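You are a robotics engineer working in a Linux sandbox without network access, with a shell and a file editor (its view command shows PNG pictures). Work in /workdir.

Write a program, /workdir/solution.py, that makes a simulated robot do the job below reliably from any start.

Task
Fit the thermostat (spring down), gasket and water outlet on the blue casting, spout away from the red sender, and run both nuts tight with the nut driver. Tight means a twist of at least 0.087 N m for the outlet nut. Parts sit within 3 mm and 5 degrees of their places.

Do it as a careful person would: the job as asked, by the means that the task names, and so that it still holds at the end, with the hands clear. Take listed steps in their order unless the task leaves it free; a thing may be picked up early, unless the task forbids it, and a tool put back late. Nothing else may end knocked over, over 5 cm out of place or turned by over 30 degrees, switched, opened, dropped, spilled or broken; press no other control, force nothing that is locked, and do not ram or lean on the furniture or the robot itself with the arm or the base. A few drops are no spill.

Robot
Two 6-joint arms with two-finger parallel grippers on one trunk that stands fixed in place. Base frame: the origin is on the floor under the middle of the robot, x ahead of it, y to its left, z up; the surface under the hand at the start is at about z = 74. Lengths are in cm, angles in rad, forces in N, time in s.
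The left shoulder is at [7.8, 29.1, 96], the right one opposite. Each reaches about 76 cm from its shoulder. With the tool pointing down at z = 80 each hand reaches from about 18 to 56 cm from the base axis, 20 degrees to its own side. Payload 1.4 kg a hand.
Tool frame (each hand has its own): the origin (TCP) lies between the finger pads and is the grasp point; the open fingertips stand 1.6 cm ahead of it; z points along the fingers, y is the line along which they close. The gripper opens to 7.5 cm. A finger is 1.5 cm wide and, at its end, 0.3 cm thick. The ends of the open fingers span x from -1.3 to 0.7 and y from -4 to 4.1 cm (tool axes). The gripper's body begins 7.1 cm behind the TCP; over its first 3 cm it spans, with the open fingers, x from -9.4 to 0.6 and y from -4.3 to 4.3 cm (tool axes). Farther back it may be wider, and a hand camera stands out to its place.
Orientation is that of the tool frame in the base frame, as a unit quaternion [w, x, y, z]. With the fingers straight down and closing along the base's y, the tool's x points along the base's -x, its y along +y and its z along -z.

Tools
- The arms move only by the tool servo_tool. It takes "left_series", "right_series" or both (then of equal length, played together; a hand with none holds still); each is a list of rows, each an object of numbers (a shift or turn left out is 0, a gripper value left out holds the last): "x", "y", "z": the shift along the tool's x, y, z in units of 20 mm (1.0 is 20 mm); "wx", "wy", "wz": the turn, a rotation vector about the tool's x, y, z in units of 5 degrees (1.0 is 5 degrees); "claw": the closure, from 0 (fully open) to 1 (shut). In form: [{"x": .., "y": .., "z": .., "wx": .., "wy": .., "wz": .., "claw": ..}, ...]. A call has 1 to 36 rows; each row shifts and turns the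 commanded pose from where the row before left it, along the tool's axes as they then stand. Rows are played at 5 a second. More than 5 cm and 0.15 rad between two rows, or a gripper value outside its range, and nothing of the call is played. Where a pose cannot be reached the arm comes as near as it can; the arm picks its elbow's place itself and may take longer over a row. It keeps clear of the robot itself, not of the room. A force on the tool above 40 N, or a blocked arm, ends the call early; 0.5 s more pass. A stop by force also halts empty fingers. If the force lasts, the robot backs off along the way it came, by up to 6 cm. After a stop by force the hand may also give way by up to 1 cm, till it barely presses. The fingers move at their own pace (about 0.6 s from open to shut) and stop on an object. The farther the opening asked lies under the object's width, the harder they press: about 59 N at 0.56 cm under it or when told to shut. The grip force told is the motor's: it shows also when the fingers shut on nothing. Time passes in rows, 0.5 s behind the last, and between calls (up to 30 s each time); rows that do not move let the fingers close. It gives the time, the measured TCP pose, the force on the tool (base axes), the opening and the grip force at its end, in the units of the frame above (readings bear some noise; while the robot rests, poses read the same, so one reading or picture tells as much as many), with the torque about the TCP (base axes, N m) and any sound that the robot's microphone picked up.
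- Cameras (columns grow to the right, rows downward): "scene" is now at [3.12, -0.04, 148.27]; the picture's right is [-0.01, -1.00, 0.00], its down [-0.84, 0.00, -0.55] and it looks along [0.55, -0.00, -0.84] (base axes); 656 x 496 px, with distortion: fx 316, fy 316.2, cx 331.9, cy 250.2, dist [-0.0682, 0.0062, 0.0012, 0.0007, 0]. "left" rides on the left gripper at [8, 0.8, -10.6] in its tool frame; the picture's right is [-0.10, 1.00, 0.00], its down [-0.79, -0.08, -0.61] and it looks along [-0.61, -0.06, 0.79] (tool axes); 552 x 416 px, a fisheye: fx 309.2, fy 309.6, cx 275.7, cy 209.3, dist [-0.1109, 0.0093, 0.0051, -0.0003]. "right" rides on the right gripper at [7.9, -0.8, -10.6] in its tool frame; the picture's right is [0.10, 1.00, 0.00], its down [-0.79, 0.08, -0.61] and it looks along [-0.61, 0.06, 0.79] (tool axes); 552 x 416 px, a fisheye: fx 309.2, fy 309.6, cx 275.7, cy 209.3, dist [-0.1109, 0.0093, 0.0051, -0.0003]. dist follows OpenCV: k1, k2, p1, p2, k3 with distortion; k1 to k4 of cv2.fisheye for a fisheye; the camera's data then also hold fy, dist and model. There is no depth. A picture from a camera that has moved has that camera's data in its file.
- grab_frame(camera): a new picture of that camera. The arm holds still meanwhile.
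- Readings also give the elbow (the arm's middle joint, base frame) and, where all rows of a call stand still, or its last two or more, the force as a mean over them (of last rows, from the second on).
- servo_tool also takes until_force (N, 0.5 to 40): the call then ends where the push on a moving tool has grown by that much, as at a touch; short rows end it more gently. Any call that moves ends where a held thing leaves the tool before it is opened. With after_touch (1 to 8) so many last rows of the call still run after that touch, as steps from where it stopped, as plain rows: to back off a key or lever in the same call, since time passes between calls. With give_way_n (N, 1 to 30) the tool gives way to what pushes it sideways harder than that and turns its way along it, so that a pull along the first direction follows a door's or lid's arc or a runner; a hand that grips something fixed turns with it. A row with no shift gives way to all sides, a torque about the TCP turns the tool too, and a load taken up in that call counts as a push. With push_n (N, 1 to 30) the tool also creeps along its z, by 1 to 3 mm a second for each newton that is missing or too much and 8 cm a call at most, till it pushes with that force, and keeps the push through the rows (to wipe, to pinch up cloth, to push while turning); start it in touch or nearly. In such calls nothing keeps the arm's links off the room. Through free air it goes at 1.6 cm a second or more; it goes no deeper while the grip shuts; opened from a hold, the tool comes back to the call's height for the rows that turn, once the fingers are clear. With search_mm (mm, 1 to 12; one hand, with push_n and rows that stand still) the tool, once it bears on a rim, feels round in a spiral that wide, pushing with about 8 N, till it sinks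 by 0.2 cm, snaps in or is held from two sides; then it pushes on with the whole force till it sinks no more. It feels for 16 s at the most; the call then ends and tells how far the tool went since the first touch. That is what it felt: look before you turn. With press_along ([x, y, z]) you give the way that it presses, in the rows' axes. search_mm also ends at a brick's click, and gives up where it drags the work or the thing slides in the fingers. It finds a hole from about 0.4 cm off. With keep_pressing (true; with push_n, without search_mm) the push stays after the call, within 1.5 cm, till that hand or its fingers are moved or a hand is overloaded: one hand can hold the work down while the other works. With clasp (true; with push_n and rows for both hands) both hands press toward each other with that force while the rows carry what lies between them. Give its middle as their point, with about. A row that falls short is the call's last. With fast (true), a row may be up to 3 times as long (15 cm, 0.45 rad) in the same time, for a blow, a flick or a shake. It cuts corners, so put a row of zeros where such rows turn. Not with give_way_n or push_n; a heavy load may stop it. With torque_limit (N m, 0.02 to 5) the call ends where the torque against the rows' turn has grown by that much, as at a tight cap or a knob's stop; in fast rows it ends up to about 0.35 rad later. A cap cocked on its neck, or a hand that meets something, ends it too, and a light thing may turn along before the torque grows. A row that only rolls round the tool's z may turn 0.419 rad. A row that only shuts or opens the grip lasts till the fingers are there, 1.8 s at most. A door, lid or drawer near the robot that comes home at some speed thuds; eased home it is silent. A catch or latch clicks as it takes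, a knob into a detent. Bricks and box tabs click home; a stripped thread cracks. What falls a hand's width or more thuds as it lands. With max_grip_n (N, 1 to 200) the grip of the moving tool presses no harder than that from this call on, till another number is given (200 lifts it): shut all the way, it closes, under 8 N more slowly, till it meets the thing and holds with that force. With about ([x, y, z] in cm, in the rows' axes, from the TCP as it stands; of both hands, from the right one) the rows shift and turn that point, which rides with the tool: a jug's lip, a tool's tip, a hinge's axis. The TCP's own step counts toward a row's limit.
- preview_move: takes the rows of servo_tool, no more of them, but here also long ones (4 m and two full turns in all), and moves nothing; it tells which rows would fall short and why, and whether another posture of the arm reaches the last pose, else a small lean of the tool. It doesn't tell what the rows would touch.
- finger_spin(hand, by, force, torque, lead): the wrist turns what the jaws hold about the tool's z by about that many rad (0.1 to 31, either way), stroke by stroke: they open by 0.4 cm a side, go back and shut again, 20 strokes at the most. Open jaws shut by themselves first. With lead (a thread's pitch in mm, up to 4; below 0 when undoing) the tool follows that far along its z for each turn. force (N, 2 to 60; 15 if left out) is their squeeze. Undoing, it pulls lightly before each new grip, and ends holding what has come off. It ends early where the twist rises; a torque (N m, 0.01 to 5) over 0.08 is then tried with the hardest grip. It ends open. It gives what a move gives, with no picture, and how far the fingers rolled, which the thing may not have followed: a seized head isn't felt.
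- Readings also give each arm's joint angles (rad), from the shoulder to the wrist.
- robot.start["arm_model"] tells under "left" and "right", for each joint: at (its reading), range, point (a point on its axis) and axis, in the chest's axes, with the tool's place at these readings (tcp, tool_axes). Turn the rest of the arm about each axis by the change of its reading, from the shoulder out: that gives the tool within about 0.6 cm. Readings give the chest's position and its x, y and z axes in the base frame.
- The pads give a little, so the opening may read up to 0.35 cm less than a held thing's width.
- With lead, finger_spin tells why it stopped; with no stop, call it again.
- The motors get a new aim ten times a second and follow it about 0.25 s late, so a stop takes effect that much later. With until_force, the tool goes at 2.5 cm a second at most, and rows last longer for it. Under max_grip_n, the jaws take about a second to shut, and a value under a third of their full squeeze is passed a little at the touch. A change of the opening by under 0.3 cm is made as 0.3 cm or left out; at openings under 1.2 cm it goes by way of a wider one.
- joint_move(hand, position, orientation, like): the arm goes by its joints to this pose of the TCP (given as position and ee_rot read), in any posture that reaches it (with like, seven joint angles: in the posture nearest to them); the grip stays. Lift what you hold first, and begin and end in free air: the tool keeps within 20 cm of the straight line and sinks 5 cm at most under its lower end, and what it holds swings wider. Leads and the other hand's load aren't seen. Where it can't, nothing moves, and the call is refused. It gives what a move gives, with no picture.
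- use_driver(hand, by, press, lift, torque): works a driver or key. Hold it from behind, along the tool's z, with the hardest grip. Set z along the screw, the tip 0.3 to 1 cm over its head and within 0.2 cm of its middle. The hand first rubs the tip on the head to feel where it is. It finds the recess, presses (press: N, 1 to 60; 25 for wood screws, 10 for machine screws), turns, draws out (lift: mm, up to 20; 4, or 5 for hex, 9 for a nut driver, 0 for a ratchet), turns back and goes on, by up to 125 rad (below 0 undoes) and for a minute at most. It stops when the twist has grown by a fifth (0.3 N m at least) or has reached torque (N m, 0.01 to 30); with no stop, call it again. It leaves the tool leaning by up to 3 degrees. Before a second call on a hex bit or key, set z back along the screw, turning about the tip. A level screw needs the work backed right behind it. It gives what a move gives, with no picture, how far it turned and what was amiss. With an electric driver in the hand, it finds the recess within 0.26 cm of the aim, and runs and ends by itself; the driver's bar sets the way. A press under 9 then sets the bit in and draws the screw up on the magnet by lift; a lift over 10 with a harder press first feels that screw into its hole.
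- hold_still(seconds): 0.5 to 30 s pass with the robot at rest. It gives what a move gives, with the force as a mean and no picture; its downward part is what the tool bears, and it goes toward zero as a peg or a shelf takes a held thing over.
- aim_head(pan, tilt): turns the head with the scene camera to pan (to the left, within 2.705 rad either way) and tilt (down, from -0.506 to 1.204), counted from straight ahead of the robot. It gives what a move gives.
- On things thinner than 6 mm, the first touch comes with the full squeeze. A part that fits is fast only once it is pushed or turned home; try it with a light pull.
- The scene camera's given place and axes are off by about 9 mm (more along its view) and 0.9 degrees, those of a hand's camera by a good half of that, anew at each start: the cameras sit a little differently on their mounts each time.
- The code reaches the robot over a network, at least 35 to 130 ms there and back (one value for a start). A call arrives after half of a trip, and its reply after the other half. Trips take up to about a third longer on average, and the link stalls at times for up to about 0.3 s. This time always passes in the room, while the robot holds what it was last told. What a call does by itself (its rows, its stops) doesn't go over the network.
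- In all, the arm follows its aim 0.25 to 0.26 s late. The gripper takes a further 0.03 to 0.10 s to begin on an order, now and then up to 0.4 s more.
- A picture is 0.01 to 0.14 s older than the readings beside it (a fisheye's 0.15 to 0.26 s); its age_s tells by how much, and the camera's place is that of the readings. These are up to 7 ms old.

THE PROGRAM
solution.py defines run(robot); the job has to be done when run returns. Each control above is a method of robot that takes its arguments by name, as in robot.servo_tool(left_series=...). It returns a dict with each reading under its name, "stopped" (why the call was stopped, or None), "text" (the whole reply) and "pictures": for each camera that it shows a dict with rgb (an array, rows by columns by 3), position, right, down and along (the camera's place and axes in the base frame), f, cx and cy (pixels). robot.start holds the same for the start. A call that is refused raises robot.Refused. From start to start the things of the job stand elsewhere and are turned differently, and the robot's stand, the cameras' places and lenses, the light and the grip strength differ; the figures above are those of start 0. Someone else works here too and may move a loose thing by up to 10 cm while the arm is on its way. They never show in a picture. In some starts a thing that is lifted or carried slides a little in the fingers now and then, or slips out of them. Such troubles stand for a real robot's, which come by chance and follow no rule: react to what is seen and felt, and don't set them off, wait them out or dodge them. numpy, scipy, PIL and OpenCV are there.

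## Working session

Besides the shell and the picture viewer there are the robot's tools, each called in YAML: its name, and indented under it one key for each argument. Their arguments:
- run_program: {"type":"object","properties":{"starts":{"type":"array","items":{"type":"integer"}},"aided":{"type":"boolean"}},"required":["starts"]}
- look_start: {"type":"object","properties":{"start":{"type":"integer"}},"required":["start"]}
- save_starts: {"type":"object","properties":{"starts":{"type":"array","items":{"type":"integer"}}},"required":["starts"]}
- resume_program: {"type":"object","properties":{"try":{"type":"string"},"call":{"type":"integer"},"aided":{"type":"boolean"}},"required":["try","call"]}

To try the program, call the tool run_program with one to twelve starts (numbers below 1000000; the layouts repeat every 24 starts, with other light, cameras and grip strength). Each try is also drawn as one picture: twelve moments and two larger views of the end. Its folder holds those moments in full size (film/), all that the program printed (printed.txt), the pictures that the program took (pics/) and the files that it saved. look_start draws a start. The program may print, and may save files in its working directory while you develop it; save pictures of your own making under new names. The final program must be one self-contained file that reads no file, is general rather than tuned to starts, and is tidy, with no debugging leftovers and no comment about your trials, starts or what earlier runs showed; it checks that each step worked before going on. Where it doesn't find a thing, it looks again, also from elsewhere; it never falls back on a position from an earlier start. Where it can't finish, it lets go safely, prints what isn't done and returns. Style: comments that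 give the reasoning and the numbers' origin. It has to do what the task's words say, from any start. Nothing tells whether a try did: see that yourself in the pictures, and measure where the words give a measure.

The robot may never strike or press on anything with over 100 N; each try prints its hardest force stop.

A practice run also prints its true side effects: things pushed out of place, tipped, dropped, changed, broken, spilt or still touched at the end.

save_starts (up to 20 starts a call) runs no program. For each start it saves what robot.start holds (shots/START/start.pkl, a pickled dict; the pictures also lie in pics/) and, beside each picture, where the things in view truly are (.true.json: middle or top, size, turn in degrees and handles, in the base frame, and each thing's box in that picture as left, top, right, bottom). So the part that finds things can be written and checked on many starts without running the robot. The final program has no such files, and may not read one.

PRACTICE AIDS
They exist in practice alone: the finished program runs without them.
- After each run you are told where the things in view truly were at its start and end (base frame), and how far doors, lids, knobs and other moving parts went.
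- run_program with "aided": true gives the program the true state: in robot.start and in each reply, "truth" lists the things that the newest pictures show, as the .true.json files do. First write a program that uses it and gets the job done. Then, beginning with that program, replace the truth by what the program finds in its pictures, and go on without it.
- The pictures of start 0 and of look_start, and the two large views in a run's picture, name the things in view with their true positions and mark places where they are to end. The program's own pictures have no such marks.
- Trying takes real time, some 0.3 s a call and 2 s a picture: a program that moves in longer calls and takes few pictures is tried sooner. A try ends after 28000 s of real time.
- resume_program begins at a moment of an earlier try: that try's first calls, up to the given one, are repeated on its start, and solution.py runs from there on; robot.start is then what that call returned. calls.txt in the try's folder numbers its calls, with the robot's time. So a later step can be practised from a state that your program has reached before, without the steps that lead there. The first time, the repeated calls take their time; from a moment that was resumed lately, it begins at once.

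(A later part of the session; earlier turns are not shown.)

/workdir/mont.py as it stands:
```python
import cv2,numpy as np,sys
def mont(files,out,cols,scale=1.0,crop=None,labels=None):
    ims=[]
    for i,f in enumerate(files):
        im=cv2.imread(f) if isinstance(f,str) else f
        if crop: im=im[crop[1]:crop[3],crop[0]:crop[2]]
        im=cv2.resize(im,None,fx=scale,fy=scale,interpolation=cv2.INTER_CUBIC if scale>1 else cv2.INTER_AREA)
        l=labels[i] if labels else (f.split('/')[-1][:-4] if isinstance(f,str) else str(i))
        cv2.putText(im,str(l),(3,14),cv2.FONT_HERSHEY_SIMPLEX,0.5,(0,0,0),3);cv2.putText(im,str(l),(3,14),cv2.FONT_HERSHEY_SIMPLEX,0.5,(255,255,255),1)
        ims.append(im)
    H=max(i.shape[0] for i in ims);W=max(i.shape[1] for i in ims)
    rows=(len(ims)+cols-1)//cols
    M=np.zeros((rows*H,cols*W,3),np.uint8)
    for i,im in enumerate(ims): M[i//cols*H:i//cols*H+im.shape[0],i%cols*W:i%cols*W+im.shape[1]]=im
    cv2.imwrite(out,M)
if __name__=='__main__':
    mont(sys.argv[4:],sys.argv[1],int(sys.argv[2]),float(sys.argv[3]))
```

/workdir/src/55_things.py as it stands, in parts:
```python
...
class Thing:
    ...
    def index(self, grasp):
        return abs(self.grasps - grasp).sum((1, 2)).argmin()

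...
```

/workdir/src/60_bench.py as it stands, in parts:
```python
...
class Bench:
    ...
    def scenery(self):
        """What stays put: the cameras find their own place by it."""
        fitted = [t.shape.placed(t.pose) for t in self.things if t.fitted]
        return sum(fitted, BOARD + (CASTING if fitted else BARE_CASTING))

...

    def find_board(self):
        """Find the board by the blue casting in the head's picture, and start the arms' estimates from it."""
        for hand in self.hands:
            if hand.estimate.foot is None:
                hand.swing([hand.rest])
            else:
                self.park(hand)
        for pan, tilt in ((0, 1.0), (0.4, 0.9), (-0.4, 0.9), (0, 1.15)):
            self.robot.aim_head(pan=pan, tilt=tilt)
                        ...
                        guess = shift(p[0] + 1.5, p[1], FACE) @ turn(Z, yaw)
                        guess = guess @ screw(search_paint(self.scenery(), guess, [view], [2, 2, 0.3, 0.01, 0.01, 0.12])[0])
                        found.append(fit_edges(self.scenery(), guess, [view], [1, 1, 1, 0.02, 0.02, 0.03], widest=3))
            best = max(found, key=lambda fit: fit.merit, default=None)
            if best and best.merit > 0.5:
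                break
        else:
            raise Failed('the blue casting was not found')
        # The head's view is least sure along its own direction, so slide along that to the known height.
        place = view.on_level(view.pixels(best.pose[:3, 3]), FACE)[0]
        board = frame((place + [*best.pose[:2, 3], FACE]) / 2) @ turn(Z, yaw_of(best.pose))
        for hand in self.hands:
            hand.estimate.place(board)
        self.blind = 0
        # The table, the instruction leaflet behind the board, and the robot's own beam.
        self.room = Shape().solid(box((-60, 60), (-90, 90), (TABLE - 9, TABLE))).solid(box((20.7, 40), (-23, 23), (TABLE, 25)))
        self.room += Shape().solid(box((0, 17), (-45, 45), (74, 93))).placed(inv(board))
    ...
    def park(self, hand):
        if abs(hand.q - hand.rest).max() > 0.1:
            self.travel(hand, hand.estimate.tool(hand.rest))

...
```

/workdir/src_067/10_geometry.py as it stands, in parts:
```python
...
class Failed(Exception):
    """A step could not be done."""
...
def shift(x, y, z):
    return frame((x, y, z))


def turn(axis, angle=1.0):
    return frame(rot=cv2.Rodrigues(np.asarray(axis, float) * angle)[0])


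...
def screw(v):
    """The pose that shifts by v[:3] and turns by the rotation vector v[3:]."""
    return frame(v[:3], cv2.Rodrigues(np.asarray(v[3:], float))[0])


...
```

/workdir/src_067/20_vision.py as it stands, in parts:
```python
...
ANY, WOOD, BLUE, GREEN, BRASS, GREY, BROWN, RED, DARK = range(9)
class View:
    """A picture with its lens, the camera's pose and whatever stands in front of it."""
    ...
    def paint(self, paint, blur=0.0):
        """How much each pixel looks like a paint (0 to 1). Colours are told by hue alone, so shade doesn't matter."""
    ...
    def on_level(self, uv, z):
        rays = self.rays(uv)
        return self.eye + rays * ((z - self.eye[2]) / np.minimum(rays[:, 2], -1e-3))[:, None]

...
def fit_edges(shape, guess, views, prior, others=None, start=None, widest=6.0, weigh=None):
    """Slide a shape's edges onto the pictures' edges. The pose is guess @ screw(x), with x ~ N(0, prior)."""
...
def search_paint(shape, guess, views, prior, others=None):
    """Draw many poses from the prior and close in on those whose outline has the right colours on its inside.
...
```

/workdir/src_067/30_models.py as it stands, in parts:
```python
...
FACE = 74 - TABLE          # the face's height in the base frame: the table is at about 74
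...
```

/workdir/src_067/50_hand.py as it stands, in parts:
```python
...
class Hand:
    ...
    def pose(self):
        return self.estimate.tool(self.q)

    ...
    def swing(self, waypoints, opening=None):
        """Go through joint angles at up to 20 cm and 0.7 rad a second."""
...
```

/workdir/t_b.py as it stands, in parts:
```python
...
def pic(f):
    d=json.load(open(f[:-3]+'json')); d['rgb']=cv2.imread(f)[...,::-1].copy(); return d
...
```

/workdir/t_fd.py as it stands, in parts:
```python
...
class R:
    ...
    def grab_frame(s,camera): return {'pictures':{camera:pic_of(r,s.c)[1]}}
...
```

```bash
cd /workdir; python - <<'EOF'
from ed import *
s=open('src/60_bench.py').read()
a=s.index("    def find_board(self):")
b=s.index("        # The head's view is least sure along its own direction")
new='''    def board_in(self, view):
        """The board's best fit to one of the blue patches in a picture of the head's; None if none fits well."""
        # The grey face and the red sender cut the blue into pieces, so close it up.
        blue = cv2.morphologyEx((view.paint(BLUE, 2.0) > 0.5).astype(np.uint8), cv2.MORPH_CLOSE, np.ones((15, 15), np.uint8))
        _, _, stats, middles = cv2.connectedComponentsWithStats(blue)
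        found = []
        for pixels, uv in zip(stats[1:, 4], middles[1:]):
            p = view.on_level(uv, FACE - 2.5)[0]
            # From the head the casting covers about 110 square cm.
            if 30 < pixels * (np.linalg.norm(p - view.eye) / view.focal[0]) ** 2 < 400 and np.hypot(*p[:2]) < 80:
                for yaw in (0, -0.3, 0.3):
                    guess = shift(p[0] + 1.5, p[1], FACE) @ turn(Z, yaw)
                    guess = guess @ screw(search_paint(self.scenery(), guess, [view], [2, 2, 0.3, 0.01, 0.01, 0.12])[0])
                    found.append(fit_edges(self.scenery(), guess, [view], [1, 1, 1, 0.02, 0.02, 0.03], widest=3))
        return max((fit for fit in found if fit.merit > 0.5), key=lambda fit: fit.merit, default=None)

    def head_views(self):
        """Pictures from the head, looking this way and that; its colour cast is unknown, so each also warmer and colder."""
        for pan, tilt in ((0, 1.0), (0.4, 0.9), (-0.4, 0.9), (0, 1.15)):
            self.robot.aim_head(pan=pan, tilt=tilt)
            picture = self.robot.grab_frame(camera='scene')['pictures']['scene']
            for warmth in (1.0, 1.15, 0.87):
                view = View(picture)
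                view.balance = np.float32([warmth, 1, 1 / warmth])
                yield view

    def find_board(self):
        """Find the board by the blue casting in the head's picture, and start the arms' estimates from it."""
        for hand in self.hands:
            if hand.estimate.foot is None:
                hand.swing([hand.rest])
            else:
                self.park(hand)
        for view in self.head_views():
            best = self.board_in(view)
            if best:
                break
        else:
            raise Failed('the blue casting was not found')
'''
open('src/60_bench.py','w').write(s[:a]+new+s[b:])
EOF
cat > t_b4.py <<'EOF'
from t_b import *
class Bk(Bench):
    def __init__(s): s.things=[]
for st in (101,103,114,118,121,134,140,145,146):
    f=sorted(f for f in glob.glob(f'runs/*_start{st}/pics/*scene.png') if '/000_' not in f)[0]
    d=pic(f); out=[]
    for g in ([1,1,1],[1.1,1,0.88],[0.9,1,1.1]):
        e=dict(d); e['rgb']=np.clip(d['rgb']*np.array(g),0,255).astype(np.uint8)
        for w in (1,1.15,.87):
            v=View(e); v.balance=np.float32([w,1,1/w]); b=Bk().board_in(v)
            if b: break
        out.append((w,round(float(b.merit),2),b.pose[:2,3].round(1).tolist()) if b else None)
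    print(st,out,flush=True)
EOF
python t_b4.py; cat src/00_head.py src/50_hand.py
```

```text
101 [(1, 0.77, [49.0, 6.4]), (1, 0.64, [49.0, 6.4]), (1.15, 0.69, [48.7, 6.5])]
103 [(1, 0.79, [50.1, -8.3]), (1, 0.83, [50.1, -8.3]), (1.15, 0.79, [50.1, -8.3])]
114 [(1, 0.79, [50.3, 1.5]), (1, 0.71, [50.3, 1.5]), (1.15, 0.78, [50.3, 1.6])]
118 [(1, 0.78, [49.3, -7.4]), (1, 0.78, [49.3, -7.4]), (1.15, 0.77, [49.3, -7.4])]
121 [(1, 0.77, [48.4, 3.1]), (1, 0.66, [48.4, 3.1]), (1.15, 0.76, [48.4, 3.1])]
134 [(1, 0.68, [48.2, 2.3]), (0.87, 0.64, [48.2, 2.3]), (1, 0.71, [48.2, 2.3])]
140 [(1, 0.82, [49.6, -2.8]), (0.87, 0.79, [49.6, -2.8]), (1, 0.79, [49.6, -2.8])]
145 [(1, 0.75, [48.6, 2.7]), (1, 0.72, [48.6, 2.7]), (1.15, 0.72, [48.6, 2.7])]
146 [(1, 0.79, [49.4, -0.0]), (1, 0.65, [48.9, -0.0]), (1, 0.83, [49.4, -0.0])]
"""Fit the thermostat, gasket and water outlet on the casting, and tighten both nuts with the nut driver.

The arms are soft and their readings miss the true hand by degrees, so everything is steered by the hand cameras. Each
picture is matched against the outlines of the board and casting, which tells where the hand truly is, and against the
outline of the part, which tells where that lies or how it sits in the fingers. The last millimetres are found by feel.
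Every step ends with a look or a reading that shows whether it worked, and is done again if it did not.
"""


# ---------------------------------------------------------------- a hand

WIDEST = 7.5
STIFFNESS = np.array([300, 290, 280, 16, 28, 15])      # N m per rad, from each joint's lag under a known load


def hand_balls(opening):
    """Balls (x, y, z, radius; tool frame) that cover the hand; the radii include a margin, the least at the tips."""
    zs = np.array([1.6, 1.1, 0.6, 0.1, -0.4, -1.4, -2.4, -3.4, -4.4, -5.4, -6.4])
    thick, back = np.interp(-zs, -FINGER_Z, FINGER_THICK), np.interp(-zs, -FINGER_Z, FINGER_BACK)
    balls = [[0.72 + s * (b - 0.72), side * (opening / 2 + out * t * (1 - 0.6 * s)), z, 0.06 * (1.6 - z)]
             for z, t, b in zip(zs, thick, back) for side in (-1, 1) for s in (0, 0.5, 1) for out in (0, 1)]
    balls += [[x, y, -8.3, 2.2] for x in (-8.6, -4.4, -0.8) for y in (-3.5, 0, 3.5)]    # palm
    balls += [[-4.4, 0, z, 5.0] for z in (-13, -17, -21)]                               # wrist
    balls += [[x, 0, -12, 1.8] for x in (2, 4, 6)] + [[9, 0, -11.8, 3.3]]               # camera on its stalk
    return np.array(balls)


def pinch(point, heading, lean, depth):
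    """The tool's pose with its fingertips `depth` below a point that lies midway across the pads."""
    x, z = np.r_[0.72, 0.72, FINGER_BACK[:6]], np.r_[-6, 1.6, FINGER_Z[:6]]
    ahead, up = z * np.sin(lean) - x * np.cos(lean), -x * np.sin(lean) - z * np.cos(lean)
    low = up.argmin()
    level = up[low] + depth
    middle = (np.interp(level, up[low::-1], ahead[low::-1]) + np.interp(level, up[low:], ahead[low:])) / 2
    return frame(point) @ turn(Z, heading) @ shift(-middle, 0, -level) @ turn(Y, -lean) @ DOWN


def raised(t, height):
    return shift(0, 0, height) @ t


def eased(n):
    """Shares of a way for n rows that start and stop softly."""
    return (1 - np.cos(np.arange(1, n + 1) * np.pi / n)) / 2


class Hand:
    """One arm. Poses are those of the true tool in the board's frame, unless they are called read or sent."""

    def __init__(self, robot, side):
        self.robot, self.side = robot, side
        self.arm = Linkage(robot.start['arm_model'][side], robot.start['chest position'])
        self.estimate = self.q = self.held = self.grip = self.grasp = None
        self.taken = self.width = None      # the tool's pose and opening when it took hold
        self.puzzled = 0                    # pictures in a row in which the thing held could not be made out
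        self.take(robot.start)
        self.sent = self.read
        self.lens = View(robot.start['pictures'][side])
        self.mount = inv(self.read) @ self.lens.told
        self.estimate = Estimate(self.arm, self.mount)
        outward = np.sign(self.arm.root[1])
        self.rest = self.arm.inverse(tool_pose([25, 42 * outward, 98], 0.5 * outward, 0))
        self.finger_looks = 0
        self.casts = []

    @property
    def pose(self):
        return self.estimate.tool(self.q)

    @property
    def load(self):
        """The pose of the thing held."""
        return self.pose @ self.grip

    def note(self, read):
        q = self.arm.inverse(read)
        if np.isfinite(q).all():
            if self.estimate:
                self.estimate.moved(q - self.q)
            self.read, self.q = read, q

    def take(self, reply):
        w, x, y, z = reply[self.side + '_ee_rot']
        self.note(frame(reply[self.side + '_position'], Rotation.from_quat([x, y, z, w]).as_matrix()))
        self.opening = reply[self.side + '_opening']
        self.force, self.torque = np.array(reply[self.side + '_ft_force']), np.array(reply[self.side + '_torque'])
        self.reply = reply

    # -- moving

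    def play(self, sent, openings=None, **options):
        """Send poses as rows. If the robot stops them early, that is a failure."""
        rows = []
        for pose, opening in zip(sent, np.broadcast_to(np.array(openings), len(sent))):
            start = self.sent
            n = int(max(np.divide(gap(start, pose), [4.5, 0.14]))) + 1       # a row may take 5 cm and 0.15 rad
            for k in range(n):
                step = unscrew(inv(self.sent) @ blend(start, pose, (k + 1) / n))
                rows.append(dict(zip(('x', 'y', 'z', 'wx', 'wy', 'wz'), np.r_[step[:3] / 2, step[3:] / (5 * DEG)].tolist())))
                if opening is not None:
                    rows[-1]['claw'] = float(np.clip(1 - opening / WIDEST, 0, 1))
                self.sent = self.sent @ screw(step)
        for i in range(0, len(rows), 36):
            try:
                self.take(self.robot.servo_tool(**{self.side + '_series': rows[i:i + 36]}, **options))
                stopped = self.reply['stopped']
            except self.robot.Refused as refusal:
                stopped = self.reply['stopped'] = str(refusal)
            if stopped:
                self.anchor()
                raise Failed(f'the {self.side} arm was stopped: {stopped}')

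    def anchor(self):
        """Rows count from the robot's own aim. That is unknown after a stop, and creeps by 0.2 mm with each stroke of
        work in contact; a joint move on the spot sets it anew."""
        x, y, z, w = Rotation.from_matrix(self.read[:3, :3]).as_quat().tolist()
        try:
            reply = self.robot.joint_move(hand=self.side, position=self.read[:3, 3].tolist(), orientation=[w, x, y, z],
                                          like=list(self.reply[self.side + '_joint angles']))
        except self.robot.Refused:
            if self.reply['stopped']:
                self.sent = self.read
            return
        self.sent = self.read
        self.take(reply)

    def commands(self, poses, force=0 * Z):
        """What to send for these poses. The thing held is borne, and exerts a force (N) through its origin."""
        angles = self.estimate.angles(np.array(poses))
        if self.arm.room(angles).min() < 0:
            raise Failed(f'a pose is out of the {self.side} arm\'s reach')
        if self.held:
            force = force + self.held.weight * Z
            # The joints are springs, the wrist's much softer than the others: just aiming below a surface would
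            # shove sideways as hard as down. So each joint is led by its own share of the load.
            for q in angles:
                tips = np.array([(self.estimate.tool(q + d) @ self.grip)[:3, 3] for d in np.eye(7, 6) * 1e-5])
                q += (tips[:6] - tips[6]) * 1e3 @ force / STIFFNESS
        return [self.arm.forward(q) for q in angles]

    def swing(self, waypoints, opening=None):
        """Go through joint angles at up to 20 cm and 0.7 rad a second."""
        sent, here = [], self.arm.inverse(self.sent)
        for there in waypoints:
            for n in range(2, 200):
                leg = [self.arm.forward(here + s * (there - here)) for s in np.r_[0, eased(n)]]
                if (np.array([gap(a, b) for a, b in zip(leg, leg[1:])]) < [4.0, 0.14]).all():
                    break
            sent, here = sent + leg[1:], there
        self.play(sent + sent[-1:], opening)

    def line(self, target, speed=6.0, opening=None):
        """Go straight to a pose at up to `speed` cm a second."""
        start, end = self.sent, self.commands([target])[0]
        distance, angle = gap(start, end)
        n = int(np.ceil(max(1, 8 * distance / speed, 12 * angle)))
        self.play([blend(start, end, s) for s in eased(n)] + [end], opening)

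    def over(self, pose, height):
        """A pose raised by a height, or by as much of it as the arm reaches."""
        poses = (raised(pose, h) for h in np.arange(height, 0, -0.5))
        return next((p for p in poses if self.arm.room(self.estimate.angles(p)) > 0.02), pose)

    def rise(self, height):
        target = self.over(self.pose, height)
        if target[2, 3] > self.pose[2, 3]:
            self.line(target, 4)

    def guide(self, *legs):
        """Lead the thing held through legs of (its pose, the force it is to exert there, rows to get there)."""
        sent = [self.sent]
        for pose, force, rows in legs:
            start, end = sent[-1], self.commands([pose @ inv(self.grip)], force)[0]
            sent += [blend(start, end, (k + 1) / rows) for k in range(rows)]
        self.play(sent[1:] + sent[-1:])

    def settle(self, target, within=0.04, tries=4):
        """Friction leaves the arm 1 to 2 mm short of its aim: aim beyond by what is missing."""
        want = self.arm.forward(self.estimate.angles(target))
        for _ in range(tries):
            distance, angle = gap(self.read, want)
            if distance < within and angle < 10 * within * DEG + DEG or distance > 1.0:
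                break
            self.play([self.sent @ screw(0.8 * unscrew(inv(self.read) @ want))] * 2)

    def jaws(self, opening, squeeze=200):
        self.play([self.sent] * 5, opening, max_grip_n=squeeze)

    # -- seeing

    def camera(self, x=None):
        return self.estimate.tool(self.q, x) @ self.estimate.mount(x)

    def see_fingers(self, view):
        """The fingers' outline tells how the camera sits on the hand, which is off by up to a centimetre."""
        fingers = make_fingers(self.opening)
        view.pose = self.estimate.mount()

        def measure(prior):
            start = None
            if not self.finger_looks:
                slope = np.linalg.norm(view.slopes, axis=2).clip(0, 0.8)
                shifts = np.stack(np.meshgrid(*[np.arange(-1.44, 1.45, 0.08)] * 3), -1).reshape(-1, 1, 3)
                score = sample(cv2.GaussianBlur(slope, (0, 0), 1), view.pixels(fingers.edges[::5, :3] + shifts)).mean(1)
                start = np.r_[shifts[score.argmax(), 0], 0, 0, 0]
            fit = fit_edges(fingers, np.eye(4), [view], prior, start=start, widest=2 if self.finger_looks else 4)
            return fit if fit.share > 0.6 else None

        if self.estimate.learn(lambda x: inv(self.estimate.mount(x)), measure, [0.03] * 3 + [0.003] * 3):
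            self.finger_looks += 1

    def look(self, scenery, others):
        """Take a picture and correct the estimate by where the scenery shows in it."""
        view = View(self.robot.grab_frame(camera=self.side)['pictures'][self.side])
        self.note(view.told @ inv(self.mount))
        if not self.held and self.opening > 4 and self.finger_looks < 8:
            self.see_fingers(view)
        view.screen = (make_fingers(self.opening) + PALM).placed(inv(self.estimate.mount()))
        view.pose = self.camera()
        cast = None if self.held else view.cast(BARE_WOOD[~(CASTING + others).hides(BARE_WOOD, view.eye)])
        self.casts += [] if cast is None else [cast]
        view.balance = np.median(self.casts or [np.ones(3)], axis=0).astype(np.float32)

        def measure(prior):
            # What is near the fingers counts most: errors of the lens then shift both alike.
            tip = self.pose[:3, 3]
            fit = locate(scenery, np.eye(4), [view], prior, others,
                         lambda e: 1 / (0.6 + (np.linalg.norm(e[:, :3] - tip, axis=1) / 20) ** 2))
            view.strange = fit.share < 0.5 and fit.count > 150
            return fit if fit.share > 0.5 and fit.count > 80 or fit.share > 0.7 and fit.count > 35 else None

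        view.fit = self.estimate.learn(lambda x: inv(self.camera(x)), measure, [0.01] * 3 + [0.0005] * 3)
        view.pose = self.camera()
        return view
```

```bash
cd /workdir; cat src/*.py > solution.py; python -c "import solution; print('ok')"; python -m pyflakes solution.py 2>/dev/null; wc solution.py; rm -rf src_069; cp -r src src_069
```

```text
ok
  2078  14314 110471 solution.py
```

run_program:
  starts: [146,148,149,150,151,152,153,154,155,156,157,158]

```text
start 146: the program crashed; ended at 896 s after 336 calls; force stops 0; side effects: none; picture: runs/069_start146/film.png
truly, at the start (base frame, cm): brass wax thermostat middle [35.2, -0.1, 75.8], turned 169.0 degrees; outlet gasket middle [56.0, 24.0, 76.4], turned -90.0 degrees; water outlet middle [59.9, -16.4, 79.2], turned -99.0 degrees; outlet nut middle [37.6, 5.0, 74.4], turned 54.0 degrees; outlet nut middle [40.8, -15.0, 75.9], turned 28.0 degrees; water jacket casting middle [48.7, 3.0, 79.0], turned -90.0 degrees; thermostat parts board middle [54.5, 2.0, 76.2], turned -90.0 degrees; stubby nut driver middle [46.0, -27.0, 80.4], turned -90.0 degrees
truly, at the end (base frame, cm): outlet gasket middle [49.5, 2.0, 81.1], turned -90.0 degrees; water outlet middle [50.8, 2.0, 84.9], turned -90.0 degrees; stubby nut driver middle [46.0, -27.1, 83.4], turned 131.0 degrees; water jacket casting middle [48.7, 3.0, 79.0], turned -90.0 degrees; thermostat parts board middle [54.5, 2.0, 76.2], turned -90.0 degrees
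Trying again, since the right arm was stopped: stopped in row 4 (right hand): the held thing left the tool; the commanded pose is now the measured one.
Traceback (most recent call last):
  File "solution.py", line 2069, in run
    job.attempt(steps[0][1])
    ~~~~~~~~~~~^^^^^^^^^^^^^
  File "solution.py", line 2033, in attempt
    return step()
  File "solution.py", line 2048, in <lambda>
    ('tightening the left nut', lambda: self.tighten(self.nuts[0])),
                                        ~~~~~~~~~~~~^^^^^^^^^^^^^^
  File "solution.py", line 1975, in tighten
    hand, start = self.take_driver(nut)
                  ~~~~~~~~~~~~~~~~^^^^^
  File "solution.py", line 1863, in take_driver
    return self.take(driver, arcs, extra)
           ~~~~~~~~~^^^^^^^^^^^^^^^^^^^^^
  File "solution.py", line 1556, in take
    self.find(thing)
    ~~~~~~~~~^^^^^^^
  File "solution.py", line 1376, in find
    view = self.look_from_afar(np.array(point))
  File "solution.py", line 1326, in look_from_afar
    return self.look_at(hands[0], point, unlike) or self.look_at(hands[1], point, unlike)
           ~~~~~~~~~~~~^^^^^^^^^^^^^^^^^^^^^^^^^
  File "solution.py", line 1320, in look_at
    self.go(hand, poses[cost.argmin()], WIDEST)
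    ~~~~~~~^^^^^^^^^^^^^^^^^^^^^^^^^^^^^^^^^^^^
  File "solution.py", line 1427, in go
    self.travel(hand, target, opening)
    ~~~~~~~~~~~^^^^^^^^^^^^^^^^^^^^^^^
  File "solution.py", line 1396, in travel
    obstacles = self.all_but(hand.held) + self.room
                ~~~~~~~~~~~~^^^^^^^^^^^
  File "solution.py", line 1248, in all_but
    rest = [t.shape.placed(t.pose) for t in self.things if t.fitted and t not in things]
            ~~~~~~~~~~~~~~^^^^^^^^
  File "solution.py", line 232, in placed
    rot, p = t[:3, :3], t[:3, 3]
             ~^^^^^^^^
TypeError: 'NoneType' object is not subscriptable

start 148: the program ran to its end; ended at 1254 s after 442 calls; force stops 0; side effects: none; picture: runs/069_start148/film.png
truly, at the start (base frame, cm): brass wax thermostat middle [40.5, 35.3, 75.9], turned 43.0 degrees; outlet gasket middle [61.0, 34.0, 76.4], turned -90.0 degrees; water outlet middle [56.5, -6.5, 79.2], turned -19.0 degrees; outlet nut middle [45.6, 16.8, 75.9], turned -9.0 degrees; outlet nut middle [43.5, 25.6, 74.5], turned 90.0 degrees; stubby nut driver middle [51.0, -17.0, 80.4], turned -90.0 degrees; water jacket casting middle [53.7, 13.0, 79.0], turned -90.0 degrees; thermostat parts board middle [59.5, 12.0, 76.2], turned -90.0 degrees
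truly, at the end (base frame, cm): outlet gasket middle [54.5, 12.0, 81.1], turned -90.0 degrees; water outlet middle [55.8, 12.0, 84.9], turned -90.0 degrees; outlet nut middle [54.5, 7.4, 82.3], turned -13.0 degrees; outlet nut middle [54.6, 16.6, 82.3], turned 31.0 degrees; stubby nut driver middle [51.0, -17.0, 80.4], turned -127.0 degrees
The thermostat, gasket and outlet are fitted, both nuts are tight, and the nut driver is in its holder.

start 149: the program ran to its end; ended at 1319 s after 484 calls; force stops 0; side effects: none; picture: runs/069_start149/film.png
truly, at the start (base frame, cm): brass wax thermostat middle [37.2, 9.3, 75.8], turned 2.0 degrees; outlet gasket middle [56.0, 29.0, 76.4], turned -90.0 degrees; water outlet middle [63.4, 7.9, 79.2], turned 174.0 degrees; outlet nut middle [40.0, 18.3, 75.9], turned -30.0 degrees; outlet nut middle [39.8, -1.1, 75.9], turned 134.0 degrees; stubby nut driver middle [46.0, -22.0, 80.4], turned -90.0 degrees; water jacket casting middle [48.7, 8.0, 79.0], turned -90.0 degrees; thermostat parts board middle [54.5, 7.0, 76.2], turned -90.0 degrees
truly, at the end (base frame, cm): outlet gasket middle [49.6, 7.1, 81.1], turned -90.0 degrees; water outlet middle [50.9, 7.1, 84.9], turned -90.0 degrees; outlet nut middle [49.5, 2.4, 82.3], turned -84.0 degrees; stubby nut driver middle [46.0, -22.0, 80.4], turned -16.0 degrees
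Trying again, since the left arm was stopped: stopped in row 6 (left hand): the held thing left the tool; the commanded pose is now the measured one.
Trying again, since the left arm was stopped: stopped in row 17 (left hand): the held thing left the tool; the commanded pose is now the measured one.
The thermostat, gasket and outlet are fitted, both nuts are tight, and the nut driver is in its holder.

start 150: the program ran to its end; ended at 1187 s after 423 calls; force stops 0; side effects: none; picture: runs/069_start150/film.png
truly, at the start (base frame, cm): brass wax thermostat middle [44.2, 27.1, 77.3], turned 158.0 degrees; outlet gasket middle [56.0, 24.0, 76.4], turned -90.0 degrees; water outlet middle [60.3, -18.6, 79.2], turned -134.0 degrees; outlet nut middle [41.9, -22.1, 75.9], turned -3.0 degrees; outlet nut middle [40.0, 6.3, 75.9], turned 93.0 degrees; stubby nut driver middle [46.0, -27.0, 80.4], turned -90.0 degrees; water jacket casting middle [48.7, 3.0, 79.0], turned -90.0 degrees; thermostat parts board middle [54.5, 2.0, 76.2], turned -90.0 degrees
truly, at the end (base frame, cm): outlet gasket middle [49.4, 2.1, 81.1], turned -91.0 degrees; water outlet middle [50.8, 2.1, 84.9], turned -90.0 degrees; outlet nut middle [49.4, -2.5, 82.3], turned -14.0 degrees; outlet nut middle [49.5, 6.7, 82.3], turned 78.0 degrees; stubby nut driver middle [46.0, -27.0, 80.4], turned -147.0 degrees
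The thermostat, gasket and outlet are fitted, both nuts are tight, and the nut driver is in its holder.

start 151: the program ran to its end; ended at 1114 s after 385 calls; force stops 0; side effects: none; picture: runs/069_start151/film.png
truly, at the start (base frame, cm): brass wax thermostat middle [45.9, 21.0, 77.3], turned -142.0 degrees; outlet gasket middle [56.0, 14.0, 76.4], turned -90.0 degrees; water outlet middle [60.8, -28.5, 79.2], turned -46.0 degrees; outlet nut middle [36.6, -1.5, 74.4], turned 73.0 degrees; outlet nut middle [39.8, -18.2, 75.9], turned 36.0 degrees; water jacket casting middle [48.6, -7.0, 79.0], turned -90.0 degrees; stubby nut driver middle [46.0, -37.0, 80.4], turned -90.0 degrees; thermostat parts board middle [54.5, -8.0, 76.2], turned -90.0 degrees
truly, at the end (base frame, cm): brass wax thermostat middle [49.6, -8.1, 80.1], turned -168.0 degrees; outlet gasket middle [49.5, -8.1, 81.1], turned -90.0 degrees; water outlet middle [50.8, -8.1, 84.9], turned -90.0 degrees; outlet nut middle [49.5, -3.4, 82.3], turned 36.0 degrees; outlet nut middle [49.5, -12.6, 82.3], turned 27.0 degrees; stubby nut driver middle [46.0, -37.0, 80.4], turned -98.0 degrees
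The thermostat, gasket and outlet are fitted, both nuts are tight, and the nut driver is in its holder.

start 152: the program ran to its end; ended at 1203 s after 417 calls; force stops 0; side effects: none; picture: runs/069_start152/film.png
truly, at the start (base frame, cm): brass wax thermostat middle [36.3, 25.8, 75.8], turned -45.0 degrees; outlet gasket middle [56.0, 29.0, 76.4], turned -90.0 degrees; water outlet middle [60.5, -11.4, 79.2], turned 87.0 degrees; outlet nut middle [42.3, -16.6, 75.9], turned -29.0 degrees; outlet nut middle [35.6, 15.7, 74.4], turned 137.0 degrees; water jacket casting middle [48.7, 8.0, 79.0], turned -90.0 degrees; stubby nut driver middle [46.0, -22.0, 80.4], turned -90.0 degrees; thermostat parts board middle [54.5, 7.0, 76.2], turned -90.0 degrees
truly, at the end (base frame, cm): outlet gasket middle [49.5, 7.0, 81.1], turned -90.0 degrees; water outlet middle [50.9, 7.0, 84.9], turned -90.0 degrees; outlet nut middle [49.6, 11.6, 82.3], turned -47.0 degrees; outlet nut middle [49.5, 2.4, 82.3], turned 99.0 degrees; stubby nut driver middle [46.0, -22.1, 80.4], turned -137.0 degrees
The thermostat, gasket and outlet are fitted, both nuts are tight, and the nut driver is in its holder.

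start 153: the program ran to its end; ended at 1371 s after 479 calls; force stops 0; side effects: none; picture: runs/069_start153/film.png
truly, at the start (base frame, cm): brass wax thermostat middle [38.1, 8.2, 75.8], turned -93.0 degrees; outlet gasket middle [56.0, 24.0, 76.4], turned -90.0 degrees; water outlet middle [57.7, -15.4, 79.2], turned 66.0 degrees; outlet nut middle [39.0, -16.4, 74.5], turned 95.0 degrees; outlet nut middle [35.6, -11.1, 74.4], turned -144.0 degrees; stubby nut driver middle [46.0, -27.0, 80.4], turned -90.0 degrees; water jacket casting middle [48.7, 3.0, 79.0], turned -90.0 degrees; thermostat parts board middle [54.5, 2.0, 76.2], turned -90.0 degrees
truly, at the end (base frame, cm): outlet gasket middle [49.4, 2.0, 81.1], turned -90.0 degrees; water outlet middle [50.8, 2.1, 84.9], turned -90.0 degrees; outlet nut middle [49.5, -2.6, 82.3], turned 157.0 degrees; outlet nut middle [49.5, 6.6, 82.3], turned -133.0 degrees; stubby nut driver middle [46.0, -27.0, 80.4], turned -87.0 degrees
The thermostat, gasket and outlet are fitted, both nuts are tight, and the nut driver is in its holder.

start 154: the program ran to its end; ended at 1161 s after 390 calls; force stops 0; side effects: none; picture: runs/069_start154/film.png
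truly, at the start (base frame, cm): brass wax thermostat middle [45.0, 31.4, 77.3], turned 119.0 degrees; outlet gasket middle [56.0, 29.0, 76.4], turned -90.0 degrees; water outlet middle [58.2, -11.4, 79.2], turned -118.0 degrees; outlet nut middle [35.8, -9.9, 74.4], turned -171.0 degrees; outlet nut middle [41.2, -5.0, 75.9], turned -2.0 degrees; water jacket casting middle [48.7, 8.0, 79.0], turned -90.0 degrees; stubby nut driver middle [46.0, -22.0, 80.4], turned -90.0 degrees; thermostat parts board middle [54.5, 7.0, 76.2], turned -90.0 degrees
truly, at the end (base frame, cm): outlet gasket middle [49.6, 7.0, 81.1], turned -91.0 degrees; water outlet middle [50.9, 7.0, 84.9], turned -90.0 degrees; outlet nut middle [49.6, 11.6, 82.3], turned 139.0 degrees; outlet nut middle [49.5, 2.4, 82.3], turned -24.0 degrees; stubby nut driver middle [45.9, -22.0, 80.4], turned -138.0 degrees
The thermostat, gasket and outlet are fitted, both nuts are tight, and the nut driver is in its holder.

start 155: the program ran to its end; ended at 1181 s after 425 calls; force stops 0; side effects: none; picture: runs/069_start155/film.png
truly, at the start (base frame, cm): brass wax thermostat middle [38.1, -18.9, 75.8], turned -176.0 degrees; outlet gasket middle [56.0, 14.0, 76.4], turned -90.0 degrees; water outlet middle [51.0, -26.7, 79.2], turned 153.0 degrees; outlet nut middle [40.4, -35.9, 75.9], turned -81.0 degrees; outlet nut middle [40.7, -28.6, 75.9], turned -26.0 degrees; stubby nut driver middle [46.0, -37.0, 80.4], turned -90.0 degrees; water jacket casting middle [48.6, -7.0, 79.0], turned -90.0 degrees; thermostat parts board middle [54.5, -8.0, 76.2], turned -90.0 degrees
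truly, at the end (base frame, cm): brass wax thermostat middle [49.5, -8.1, 80.1], turned -158.0 degrees; outlet gasket middle [49.5, -8.0, 81.1], turned -90.0 degrees; water outlet middle [50.8, -8.0, 84.9], turned -90.0 degrees; outlet nut middle [49.5, -3.4, 82.3], turned -95.0 degrees; outlet nut middle [49.5, -12.6, 82.3], turned -34.0 degrees; stubby nut driver middle [46.0, -37.0, 80.4], turned -99.0 degrees
Trying again, since the left arm was stopped: stopped in row 7 (left hand): the held thing left the tool; the commanded pose is now the measured one.
The thermostat, gasket and outlet are fitted, both nuts are tight, and the nut driver is in its holder.

start 156: the program ran to its end; ended at 1209 s after 424 calls; force stops 0; side effects: none; picture: runs/069_start156/film.png
truly, at the start (base frame, cm): brass wax thermostat middle [35.2, 6.4, 75.8], turned -57.0 degrees; outlet gasket middle [56.0, 24.0, 76.4], turned -90.0 degrees; water outlet middle [54.7, -16.5, 79.2], turned 143.0 degrees; outlet nut middle [37.7, -6.9, 74.4], turned 80.0 degrees; outlet nut middle [37.0, -21.2, 74.4], turned -21.0 degrees; stubby nut driver middle [46.0, -27.0, 80.4], turned -90.0 degrees; water jacket casting middle [48.7, 3.0, 79.0], turned -90.0 degrees; thermostat parts board middle [54.5, 2.0, 76.2], turned -90.0 degrees
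truly, at the end (base frame, cm): outlet gasket middle [49.6, 2.0, 81.1], turned -90.0 degrees; water outlet middle [50.9, 2.0, 84.9], turned -90.0 degrees; outlet nut middle [49.6, 6.6, 82.3], turned 21.0 degrees; outlet nut middle [49.5, -2.6, 82.3], turned -22.0 degrees; stubby nut driver middle [46.0, -27.0, 80.4], turned -147.0 degrees
The thermostat, gasket and outlet are fitted, both nuts are tight, and the nut driver is in its holder.

start 157: the program ran to its end; ended at 1171 s after 395 calls; force stops 0; side effects: none; picture: runs/069_start157/film.png
truly, at the start (base frame, cm): brass wax thermostat middle [37.0, 17.2, 75.8], turned 142.0 degrees; outlet gasket middle [56.0, 24.0, 76.4], turned -90.0 degrees; water outlet middle [56.4, -18.0, 79.2], turned -90.0 degrees; outlet nut middle [35.7, -16.5, 74.4], turned -121.0 degrees; outlet nut middle [37.5, -6.1, 74.4], turned -31.0 degrees; stubby nut driver middle [46.0, -27.0, 80.4], turned -90.0 degrees; water jacket casting middle [48.7, 3.0, 79.0], turned -90.0 degrees; thermostat parts board middle [54.5, 2.0, 76.2], turned -90.0 degrees
truly, at the end (base frame, cm): outlet gasket middle [49.5, 2.0, 81.1], turned -91.0 degrees; water outlet middle [50.8, 2.0, 84.9], turned -90.0 degrees; outlet nut middle [49.5, 6.6, 82.3], turned -161.0 degrees; outlet nut middle [49.5, -2.6, 82.3], turned -74.0 degrees; stubby nut driver middle [46.0, -27.0, 80.4], turned -145.0 degrees
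The thermostat, gasket and outlet are fitted, both nuts are tight, and the nut driver is in its holder.

start 158: the program ran to its end; ended at 1251 s after 427 calls; force stops 0; side effects: none; picture: runs/069_start158/film.png
truly, at the start (base frame, cm): brass wax thermostat middle [36.5, 19.9, 75.8], turned -121.0 degrees; outlet gasket middle [56.0, 24.0, 76.4], turned -90.0 degrees; water outlet middle [62.3, -13.1, 79.2], turned 164.0 degrees; outlet nut middle [37.7, 5.5, 74.4], turned 88.0 degrees; outlet nut middle [41.8, -23.9, 75.9], turned 62.0 degrees; stubby nut driver middle [46.0, -27.0, 80.4], turned -90.0 degrees; water jacket casting middle [48.7, 3.0, 79.0], turned -90.0 degrees; thermostat parts board middle [54.5, 2.0, 76.2], turned -90.0 degrees
truly, at the end (base frame, cm): outlet gasket middle [49.6, 2.0, 81.1], turned -90.0 degrees; water outlet middle [50.9, 2.1, 84.9], turned -90.0 degrees; outlet nut middle [49.5, 6.6, 82.3], turned 47.0 degrees; outlet nut middle [49.5, -2.6, 82.3], turned 98.0 degrees; stubby nut driver middle [46.0, -27.0, 80.4], turned -85.0 degrees
The thermostat, gasket and outlet are fitted, both nuts are tight, and the nut driver is in its holder.
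```

```bash
cd /workdir; tail -75 runs/069_start146/calls.txt | cut -c1-100 | awk '{printf "%s %s %s | ", $1,$2,$4} END {print ""}'; cat t_v2.py; cat src/55_things.py
```

```text
262 714.4 servo_tool | 263 716.4 servo_tool | 264 723.4 servo_tool | 265 725.3 servo_tool | 266 731.7 servo_tool | 267 733.7 servo_tool | 268 734.4 joint_move | 269 740.9 servo_tool | 270 741.7 joint_move | 271 741.7 grab_frame | 272 746.5 servo_tool | 273 748.1 servo_tool | 274 748.9 joint_move | 275 749.6 joint_move | 276 750.4 joint_move | 277 756.5 servo_tool | 278 760.6 servo_tool | 279 760.6 grab_frame | 280 763.9 servo_tool | 281 763.9 grab_frame | 282 769.5 servo_tool | 283 769.6 grab_frame | 284 774.3 servo_tool | 285 774.4 grab_frame | 286 776.3 servo_tool | 287 777.3 servo_tool | 288 778.3 servo_tool | 289 780.0 servo_tool | 290 782.8 servo_tool | 291 782.9 grab_frame | 292 789.4 servo_tool | 293 789.4 grab_frame | 294 793.1 servo_tool | 295 793.1 grab_frame | 296 795.7 servo_tool | 297 796.7 servo_tool | 298 799.2 servo_tool | 299 800.2 servo_tool | 300 802.0 servo_tool | 301 804.3 servo_tool | 302 804.4 grab_frame | 303 817.4 servo_tool | 304 819.3 servo_tool | 305 819.4 grab_frame | 306 824.0 servo_tool | 307 824.1 grab_frame | 308 826.2 servo_tool | 309 827.2 servo_tool | 310 828.2 servo_tool | 311 829.1 servo_tool | 312 830.1 servo_tool | 313 831.9 servo_tool | 314 834.6 servo_tool | 315 834.7 grab_frame | 316 845.1 servo_tool | 317 846.0 servo_tool | 318 846.1 grab_frame | 319 849.3 servo_tool | 320 849.4 grab_frame | 321 852.3 servo_tool | 322 853.2 servo_tool | 323 861.2 servo_tool | 324 868.7 servo_tool | 325 870.1 servo_tool | 326 870.1 grab_frame | 327 874.7 servo_tool | 328 874.7 grab_frame | 329 876.1 servo_tool | 330 877.9 servo_tool | 331 880.7 servo_tool | 332 880.7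 grab_frame | 333 891.3 servo_tool | 334 892.4 servo_tool | 335 896.1 servo_tool | 336 896.1 grab_frame | 
import sys,glob,os,cv2
from mont import mont
R='runs/'+sys.argv[1]; a,b=int(sys.argv[2]),int(sys.argv[3])
calls=[(int(l.split()[0]),float(l.split()[1])) for l in open(R+'/calls.txt') if 'grab_frame' in l]
files=[f for f in sorted(glob.glob(R+'/pics/*.png'),key=lambda s:int(os.path.basename(s).split('_')[0])) if '/000_' not in f]
sel=[(c,f) for c,f in zip(calls,files) if a<=c[0]<=b]
print([c[0] for c in calls])
mont([cv2.imread(f)[::-1,::-1][150:320,170:380].copy() for c,f in sel],'m.png',8,1.0,labels=['%d %s'%(c[0],f.split('_')[-1][0]) for c,f in sel])


# ---------------------------------------------------------------- loose things

def degrees(*args):
    return np.arange(*args) * DEG


def spun(t, step):
    return np.array([t @ turn(Z, a) for a in degrees(0, 360, step)])


def spread_out(poses, balls):
    return np.einsum('nij,bj->nbi', poses[:, :3, :3], balls[:, :3]) + poses[:, None, :3, 3]


def pinches(point, depth, headings, leans):
    return [pinch(point, heading, lean, depth) for heading in headings for lean in leans]


def round_bar(pose, depth):
    """Pinches across a bar that runs along a pose's z, from every side."""
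    across = pinches([0, 0, 0], depth, [0, np.pi], degrees(-30, 61, 15))
    return [side @ turn(Y, np.pi / 2) @ g for side in spun(pose, 15) for g in across]


def over_board(point):
    """How far inside the board's edge a point is."""
    return min(15 - abs(point[0] - 5), 34 - abs(point[1]))


def spread(pose, across, up, tilt, spin):
    """A covariance in a thing's own frame, from spreads along and about the board's axes."""
    rot = np.kron(np.eye(2), pose[:3, :3])
    return rot.T @ np.diag(np.square([across, across, up, tilt, tilt, spin])) @ rot


class Thing:
    """A loose thing: how it looks, how it can lie and how it can be held.

    middle, size: the middle and about the least width of its patch of paint
    rests: the ways it can lie, as (tilt, the direction in its own frame that it has fallen to, headings to try);
        the first is the one to lay it in when it has fallen badly
    twins: turns in its own frame that leave it the same
    width, room: the jaws' opening on it, and how much more to come in; squeeze: their force
    weight: in N, from how far the arm sags with it"""

    def __init__(self, name, shape, paint, middle, size, rests, twins, width, room, squeeze, weight=0.0):
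        self.name, self.shape, self.paint, self.middle, self.size = name, shape, paint, np.array(middle, float), size
        self.twins, self.width, self.room, self.open, self.squeeze = np.array(twins), width, room, width + room, squeeze
        self.weight, self.loosened = weight, width + 0.5      # the least opening that lets it go
        self.in_hand = shape
        self.corners = np.vstack([solid[3] for solid in shape.solids])
        self.rests = [self.laid(turn(Z, a * DEG) @ turn(Y, tilt * DEG) @ turn(Z, -towards * DEG))
                      for tilt, towards, headings in rests for a in headings]
        ways = (np.array(self.rests)[:, None] @ self.twins).reshape(-1, 4, 4)
        self.ways = ways[np.unique(ways[:, 2, :3].round(2) + 0.0, axis=0, return_index=True)[1]]      # whatever the heading
        few = self.corners[np.unique(np.round(self.corners / 0.7), axis=0, return_index=True)[1]]
        self.balls = np.c_[few, np.zeros(len(few))]
        self.grasps, self.penalty, self.widths = np.zeros((0, 4, 4)), np.zeros(0), np.zeros(0)
        self.used = []                          # the grasps tried so far
        self.pose = self.goal = self.slack = self.home = None
        self.last = shift(-8, 0, 0)             # where it was last known to be
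        self.fitted = self.turned = self.tight = False

    def belongs(self, goal, *slack):
        """Its place in the end, and how far from that it may seem to be: across, up, in tilt and in spin (degrees)."""
        self.goal, self.slack = goal, np.array(slack)
        return self

    def in_place(self):
        if self.pose is None:
            return False
        off = inv(self.goal) @ self.like(self.pose, self.goal)
        return ([np.hypot(*off[:2, 3]), off[2, 3], tilt_of(off) / DEG, abs(yaw_of(off)) / DEG] < self.slack).all()

    def laid(self, pose):
        return raised(pose, -apply(pose, self.corners)[:, 2].min())

    def allow(self, grasps, penalty=0.0, width=None):
        """Add grasps (tool poses in its own frame), save those in which the open hand would be inside it."""
        width = width or self.width
        grasps, balls = np.array(grasps), hand_balls(width + self.room)
        grasps = grasps[(self.shape.clearance(spread_out(grasps, balls)) - balls[:, 3]).min(1) > 0]
        self.grasps = np.concatenate([self.grasps, grasps])
        self.penalty = np.r_[self.penalty, np.full(len(grasps), penalty)]
        self.widths = np.r_[self.widths, np.full(len(grasps), width)]
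        return self

    def index(self, grasp):
        return abs(self.grasps - grasp).sum((1, 2)).argmin()

    def width_in(self, grasp):
        return self.widths[self.index(grasp)]

    def like(self, pose, other):
        """Of the poses that look the same as this one, the nearest to another."""
        twins = pose @ self.twins
        return twins[np.einsum('nij,ij->n', twins[:, :3, :3], other[:3, :3]).argmax()]

    def guesses(self, view, masked, scenery):
        """Resting poses, with scores, on the patches of its paint that are not masked."""
        found = []
        middles = np.array([apply(rest, self.middle) for rest in self.rests])
        for uv in view.patches(self.paint, self.size, masked):
            for level, height in ((a, b) for a in LEVELS for b in set(middles[:, 2].round(2))):
                place = view.on_level(uv, level + height)[0]
                room = scenery.clearance(np.vstack([ring(0.5 * self.size, level - 0.1, 8), (level + 0.3) * Z]) + place * [1, 1, 0])
                borne, free = level == TABLE or room[:-1].min() < 0, room[-1] > 0 or over_board(place) < 0.5 * self.size
                if borne and free:
                    found += [sweep(self.shape, frame(place - middle) @ rest, view, self.paint, 0.7 * self.size)
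                              for rest, middle in zip(self.rests, middles) if middle[2].round(2) == height]
        return found


# The heights of all that a thing can lie on: table, board, cleats, the casting's two ledges, blocks, face and flange.
LEVELS = (TABLE, BOARD_TOP, -4.9, -4.35, -3.0, -2.6, 0, GASKET_THICK + FLANGE_THICK)
MAKESHIFT = 3.0      # the penalty of a grasp that only serves to lay a thing down better
FALLEN = 2.0         # and of one that only serves to stand the driver in its holder


def make_nut_thing(side):
    nut = Thing('nut', NUT, BRASS, [0, 0, 0], 0.5, [(0, 0, (0, 20, 40)), (90, 90, range(0, 180, 30))],
                [*spun(np.eye(4), 60), *spun(turn(X, np.pi), 60)], 1.0, 1.1, 30)
    # Next to the board's edge there is only room for fingers that are set back or come at an angle to the flats;
    # the closing pads then turn the nut square.
    for askew in (0, -20, 20):
        for back in (0, 0.3, 0.55):
            grasps = [g for a in degrees(askew, 360 + askew, 60)
                      for g in pinches(apply(turn(Z, a), [-back, 0, 0]), 0.3, [a], degrees(0, 41, 8))]
            nut.allow(grasps, MAKESHIFT if back > 0.4 else 2 * back + 0.03 * abs(askew))
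    # A nut on its side is taken across its corners, if need be only by its nearer end.
    lying = turn(Y, np.pi / 2) @ turn(Z, -np.pi / 2)
    for back, steepest in ((0, 40), (0.3, 40), (0.55, 32), (0.7, 16), (0.85, 16)):
        nut.allow([twin @ inv(lying) @ g for twin in nut.twins
                   for g in pinches([-back, 0, 0], 0.4, [0], degrees(-16, steepest + 1, 8))], MAKESHIFT + 3 * back)
    return nut.belongs(shift(0, side * STUD_Y, NUT_STARTED), 0.2, 0.3, 12, 180)


def make_things():
    same, every = np.eye(4), range(0, 360, 20)
    thermostat = Thing('thermostat', THERMOSTAT, BRASS, [0, 0, 0], 2.0, [(56, 0, every), (0, 0, [0]), (180, 0, [0])],
                       spun(same, 15), 3.1, 1.6, 40, 0.7)
    thermostat.allow(pinches([0, 0, 0.72], 0.45, degrees(0, 360, 15), degrees(-45, 61, 7.5)))
    # Upside down it can only be taken by its spring.
    thermostat.allow(turn(X, np.pi) @ pinches([0, 0, 1.6], 0.8, degrees(0, 360, 15), degrees(-45, 61, 7.5)), MAKESHIFT, 2.55)
    thermostat.belongs(shift(0, 0, SEAT), 0.2, 0.13, 2.5, 180)
    # The gasket is taken by its wall, between the rails that hold it 0.8 cm above the board. Its thin edge sinks into
    # the pads, and a hard squeeze near their tips would push it out of them.
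    gasket = Thing('gasket', GASKET, GREEN, [0, 0, 0], 3.0, [(0, 0, range(0, 180, 15))], spun(same, 180), 1.35, 1.0, 22)
    for a in np.r_[degrees(-20, 21, 10), degrees(160, 201, 10)]:
        gasket.allow(pinches(apply(turn(Z, a), [3.02, 0, 0.08]), 0.62, [a - 90 * DEG, a + 90 * DEG], degrees(0, 51, 7.5)))
    # One that has fallen is taken wherever its wall is free. Off a bare top it only comes on the very fingertips,
    # best on their whole width, and is then laid back on its rails.
    for depth, leans, penalty in ((0.62, degrees(-10, 41, 10), 1.0), (0.1, [0], MAKESHIFT), (0.1, degrees(30, 61, 10), MAKESHIFT + 0.7)):
        for a in np.r_[degrees(-45, 46, 15), degrees(135, 226, 15)]:
            gasket.allow(pinches(apply(turn(Z, a), [3.05, 0, 0.08]), depth, [a - 90 * DEG, a + 90 * DEG], leans), penalty)
    gasket.belongs(same, 0.25, 0.22, 3.5, 4).home = shift(6.5, 22, -4.7)
    # Knocked over, the outlet lies on its spout's end or nearly upside down; the rests are those of its convex hull.
    fallen = [(tilt, towards, range(0, 360, 30)) for tilt, towards in ((62, 0), (67, 30), (67, -30), (143, 140), (143, -140))]
    outlet = Thing('outlet', OUTLET, GREY, [0.8, 0, 2.0], 3.6, [(0, 0, range(0, 360, 15))] + fallen, [same], 5.2, 1.6, 200, 1.6)
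    outlet.allow(pinches([0, 0, 2.0], 0.95, degrees(0, 360, 10), degrees(0, 61, 7.5)))
    outlet.allow(pinches([0, 0, 2.0], 0.95, degrees(0, 360, 15), np.r_[degrees(-30, 0, 10), 70 * DEG]), MAKESHIFT)
    outlet.allow(round_bar(SPOUT @ shift(0, 0, 3.5), 0.6), MAKESHIFT, 3.05)
    outlet.belongs(shift(0, 0, GASKET_THICK), 0.25, 0.25, 3, 4)
    driver = Thing('nut driver', DRIVER, BRASS, [0, 0, 7.0], 2.4, [(0, 0, [0]), (90, 90, every)], spun(same, 60), 2.85, 2.3, 200, 1.2)
    driver.allow(pinches([0, 0, 7.4], 2.0, degrees(0, 360, 60), degrees(10, 66, 5)))
    # A fallen driver is taken across its handle. Only with the hand leaning well towards the socket can it be stood up.
    lying = turn(Y, np.pi / 2) @ turn(Z, -np.pi / 2)
    for headings, leans, penalty in (([0], degrees(-30, -19, 5), FALLEN), ([0, np.pi], degrees(0, 41, 10), MAKESHIFT)):
        driver.allow([twin @ inv(lying) @ g for twin in driver.twins for g in pinches([7, 0, 0], 1.1, headings, leans)], penalty)
    # Next to the casting or far away it takes what there is: either end of the handle, askew, or leaning sideways.
    for along, askew, (roll, depth) in product((5.6, 7, 8.6), (0, -22, 22), ((0, 0.9), (-15, 0.6), (15, 0.6), (30, 0.3), (-30, 0.3))):
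        grasps = [shift(along, 0, 0) @ turn(X, roll * DEG) @ g
                  for g in pinches([0, 0, 0], depth, degrees(askew, 360 + askew, 180), degrees(-15, 61, 15))]
        driver.allow([twin @ inv(lying) @ g for twin in driver.twins for g in grasps],
                     MAKESHIFT + 0.5 + 0.3 * abs(along - 6.5) + 0.03 * (abs(askew) + abs(roll)))
    # From close by, the handle's glossy rim mirrors the room rather than showing its paint.
    driver.loosened, driver.in_hand = driver.open, make_driver(ANY)
    driver.home = driver.belongs(frame([*HOLDER[:2], BOARD_TOP]), 0.4, 0.6, 8, 180).goal
    return [thermostat, gasket, outlet, driver, make_nut_thing(1), make_nut_thing(-1)]
```

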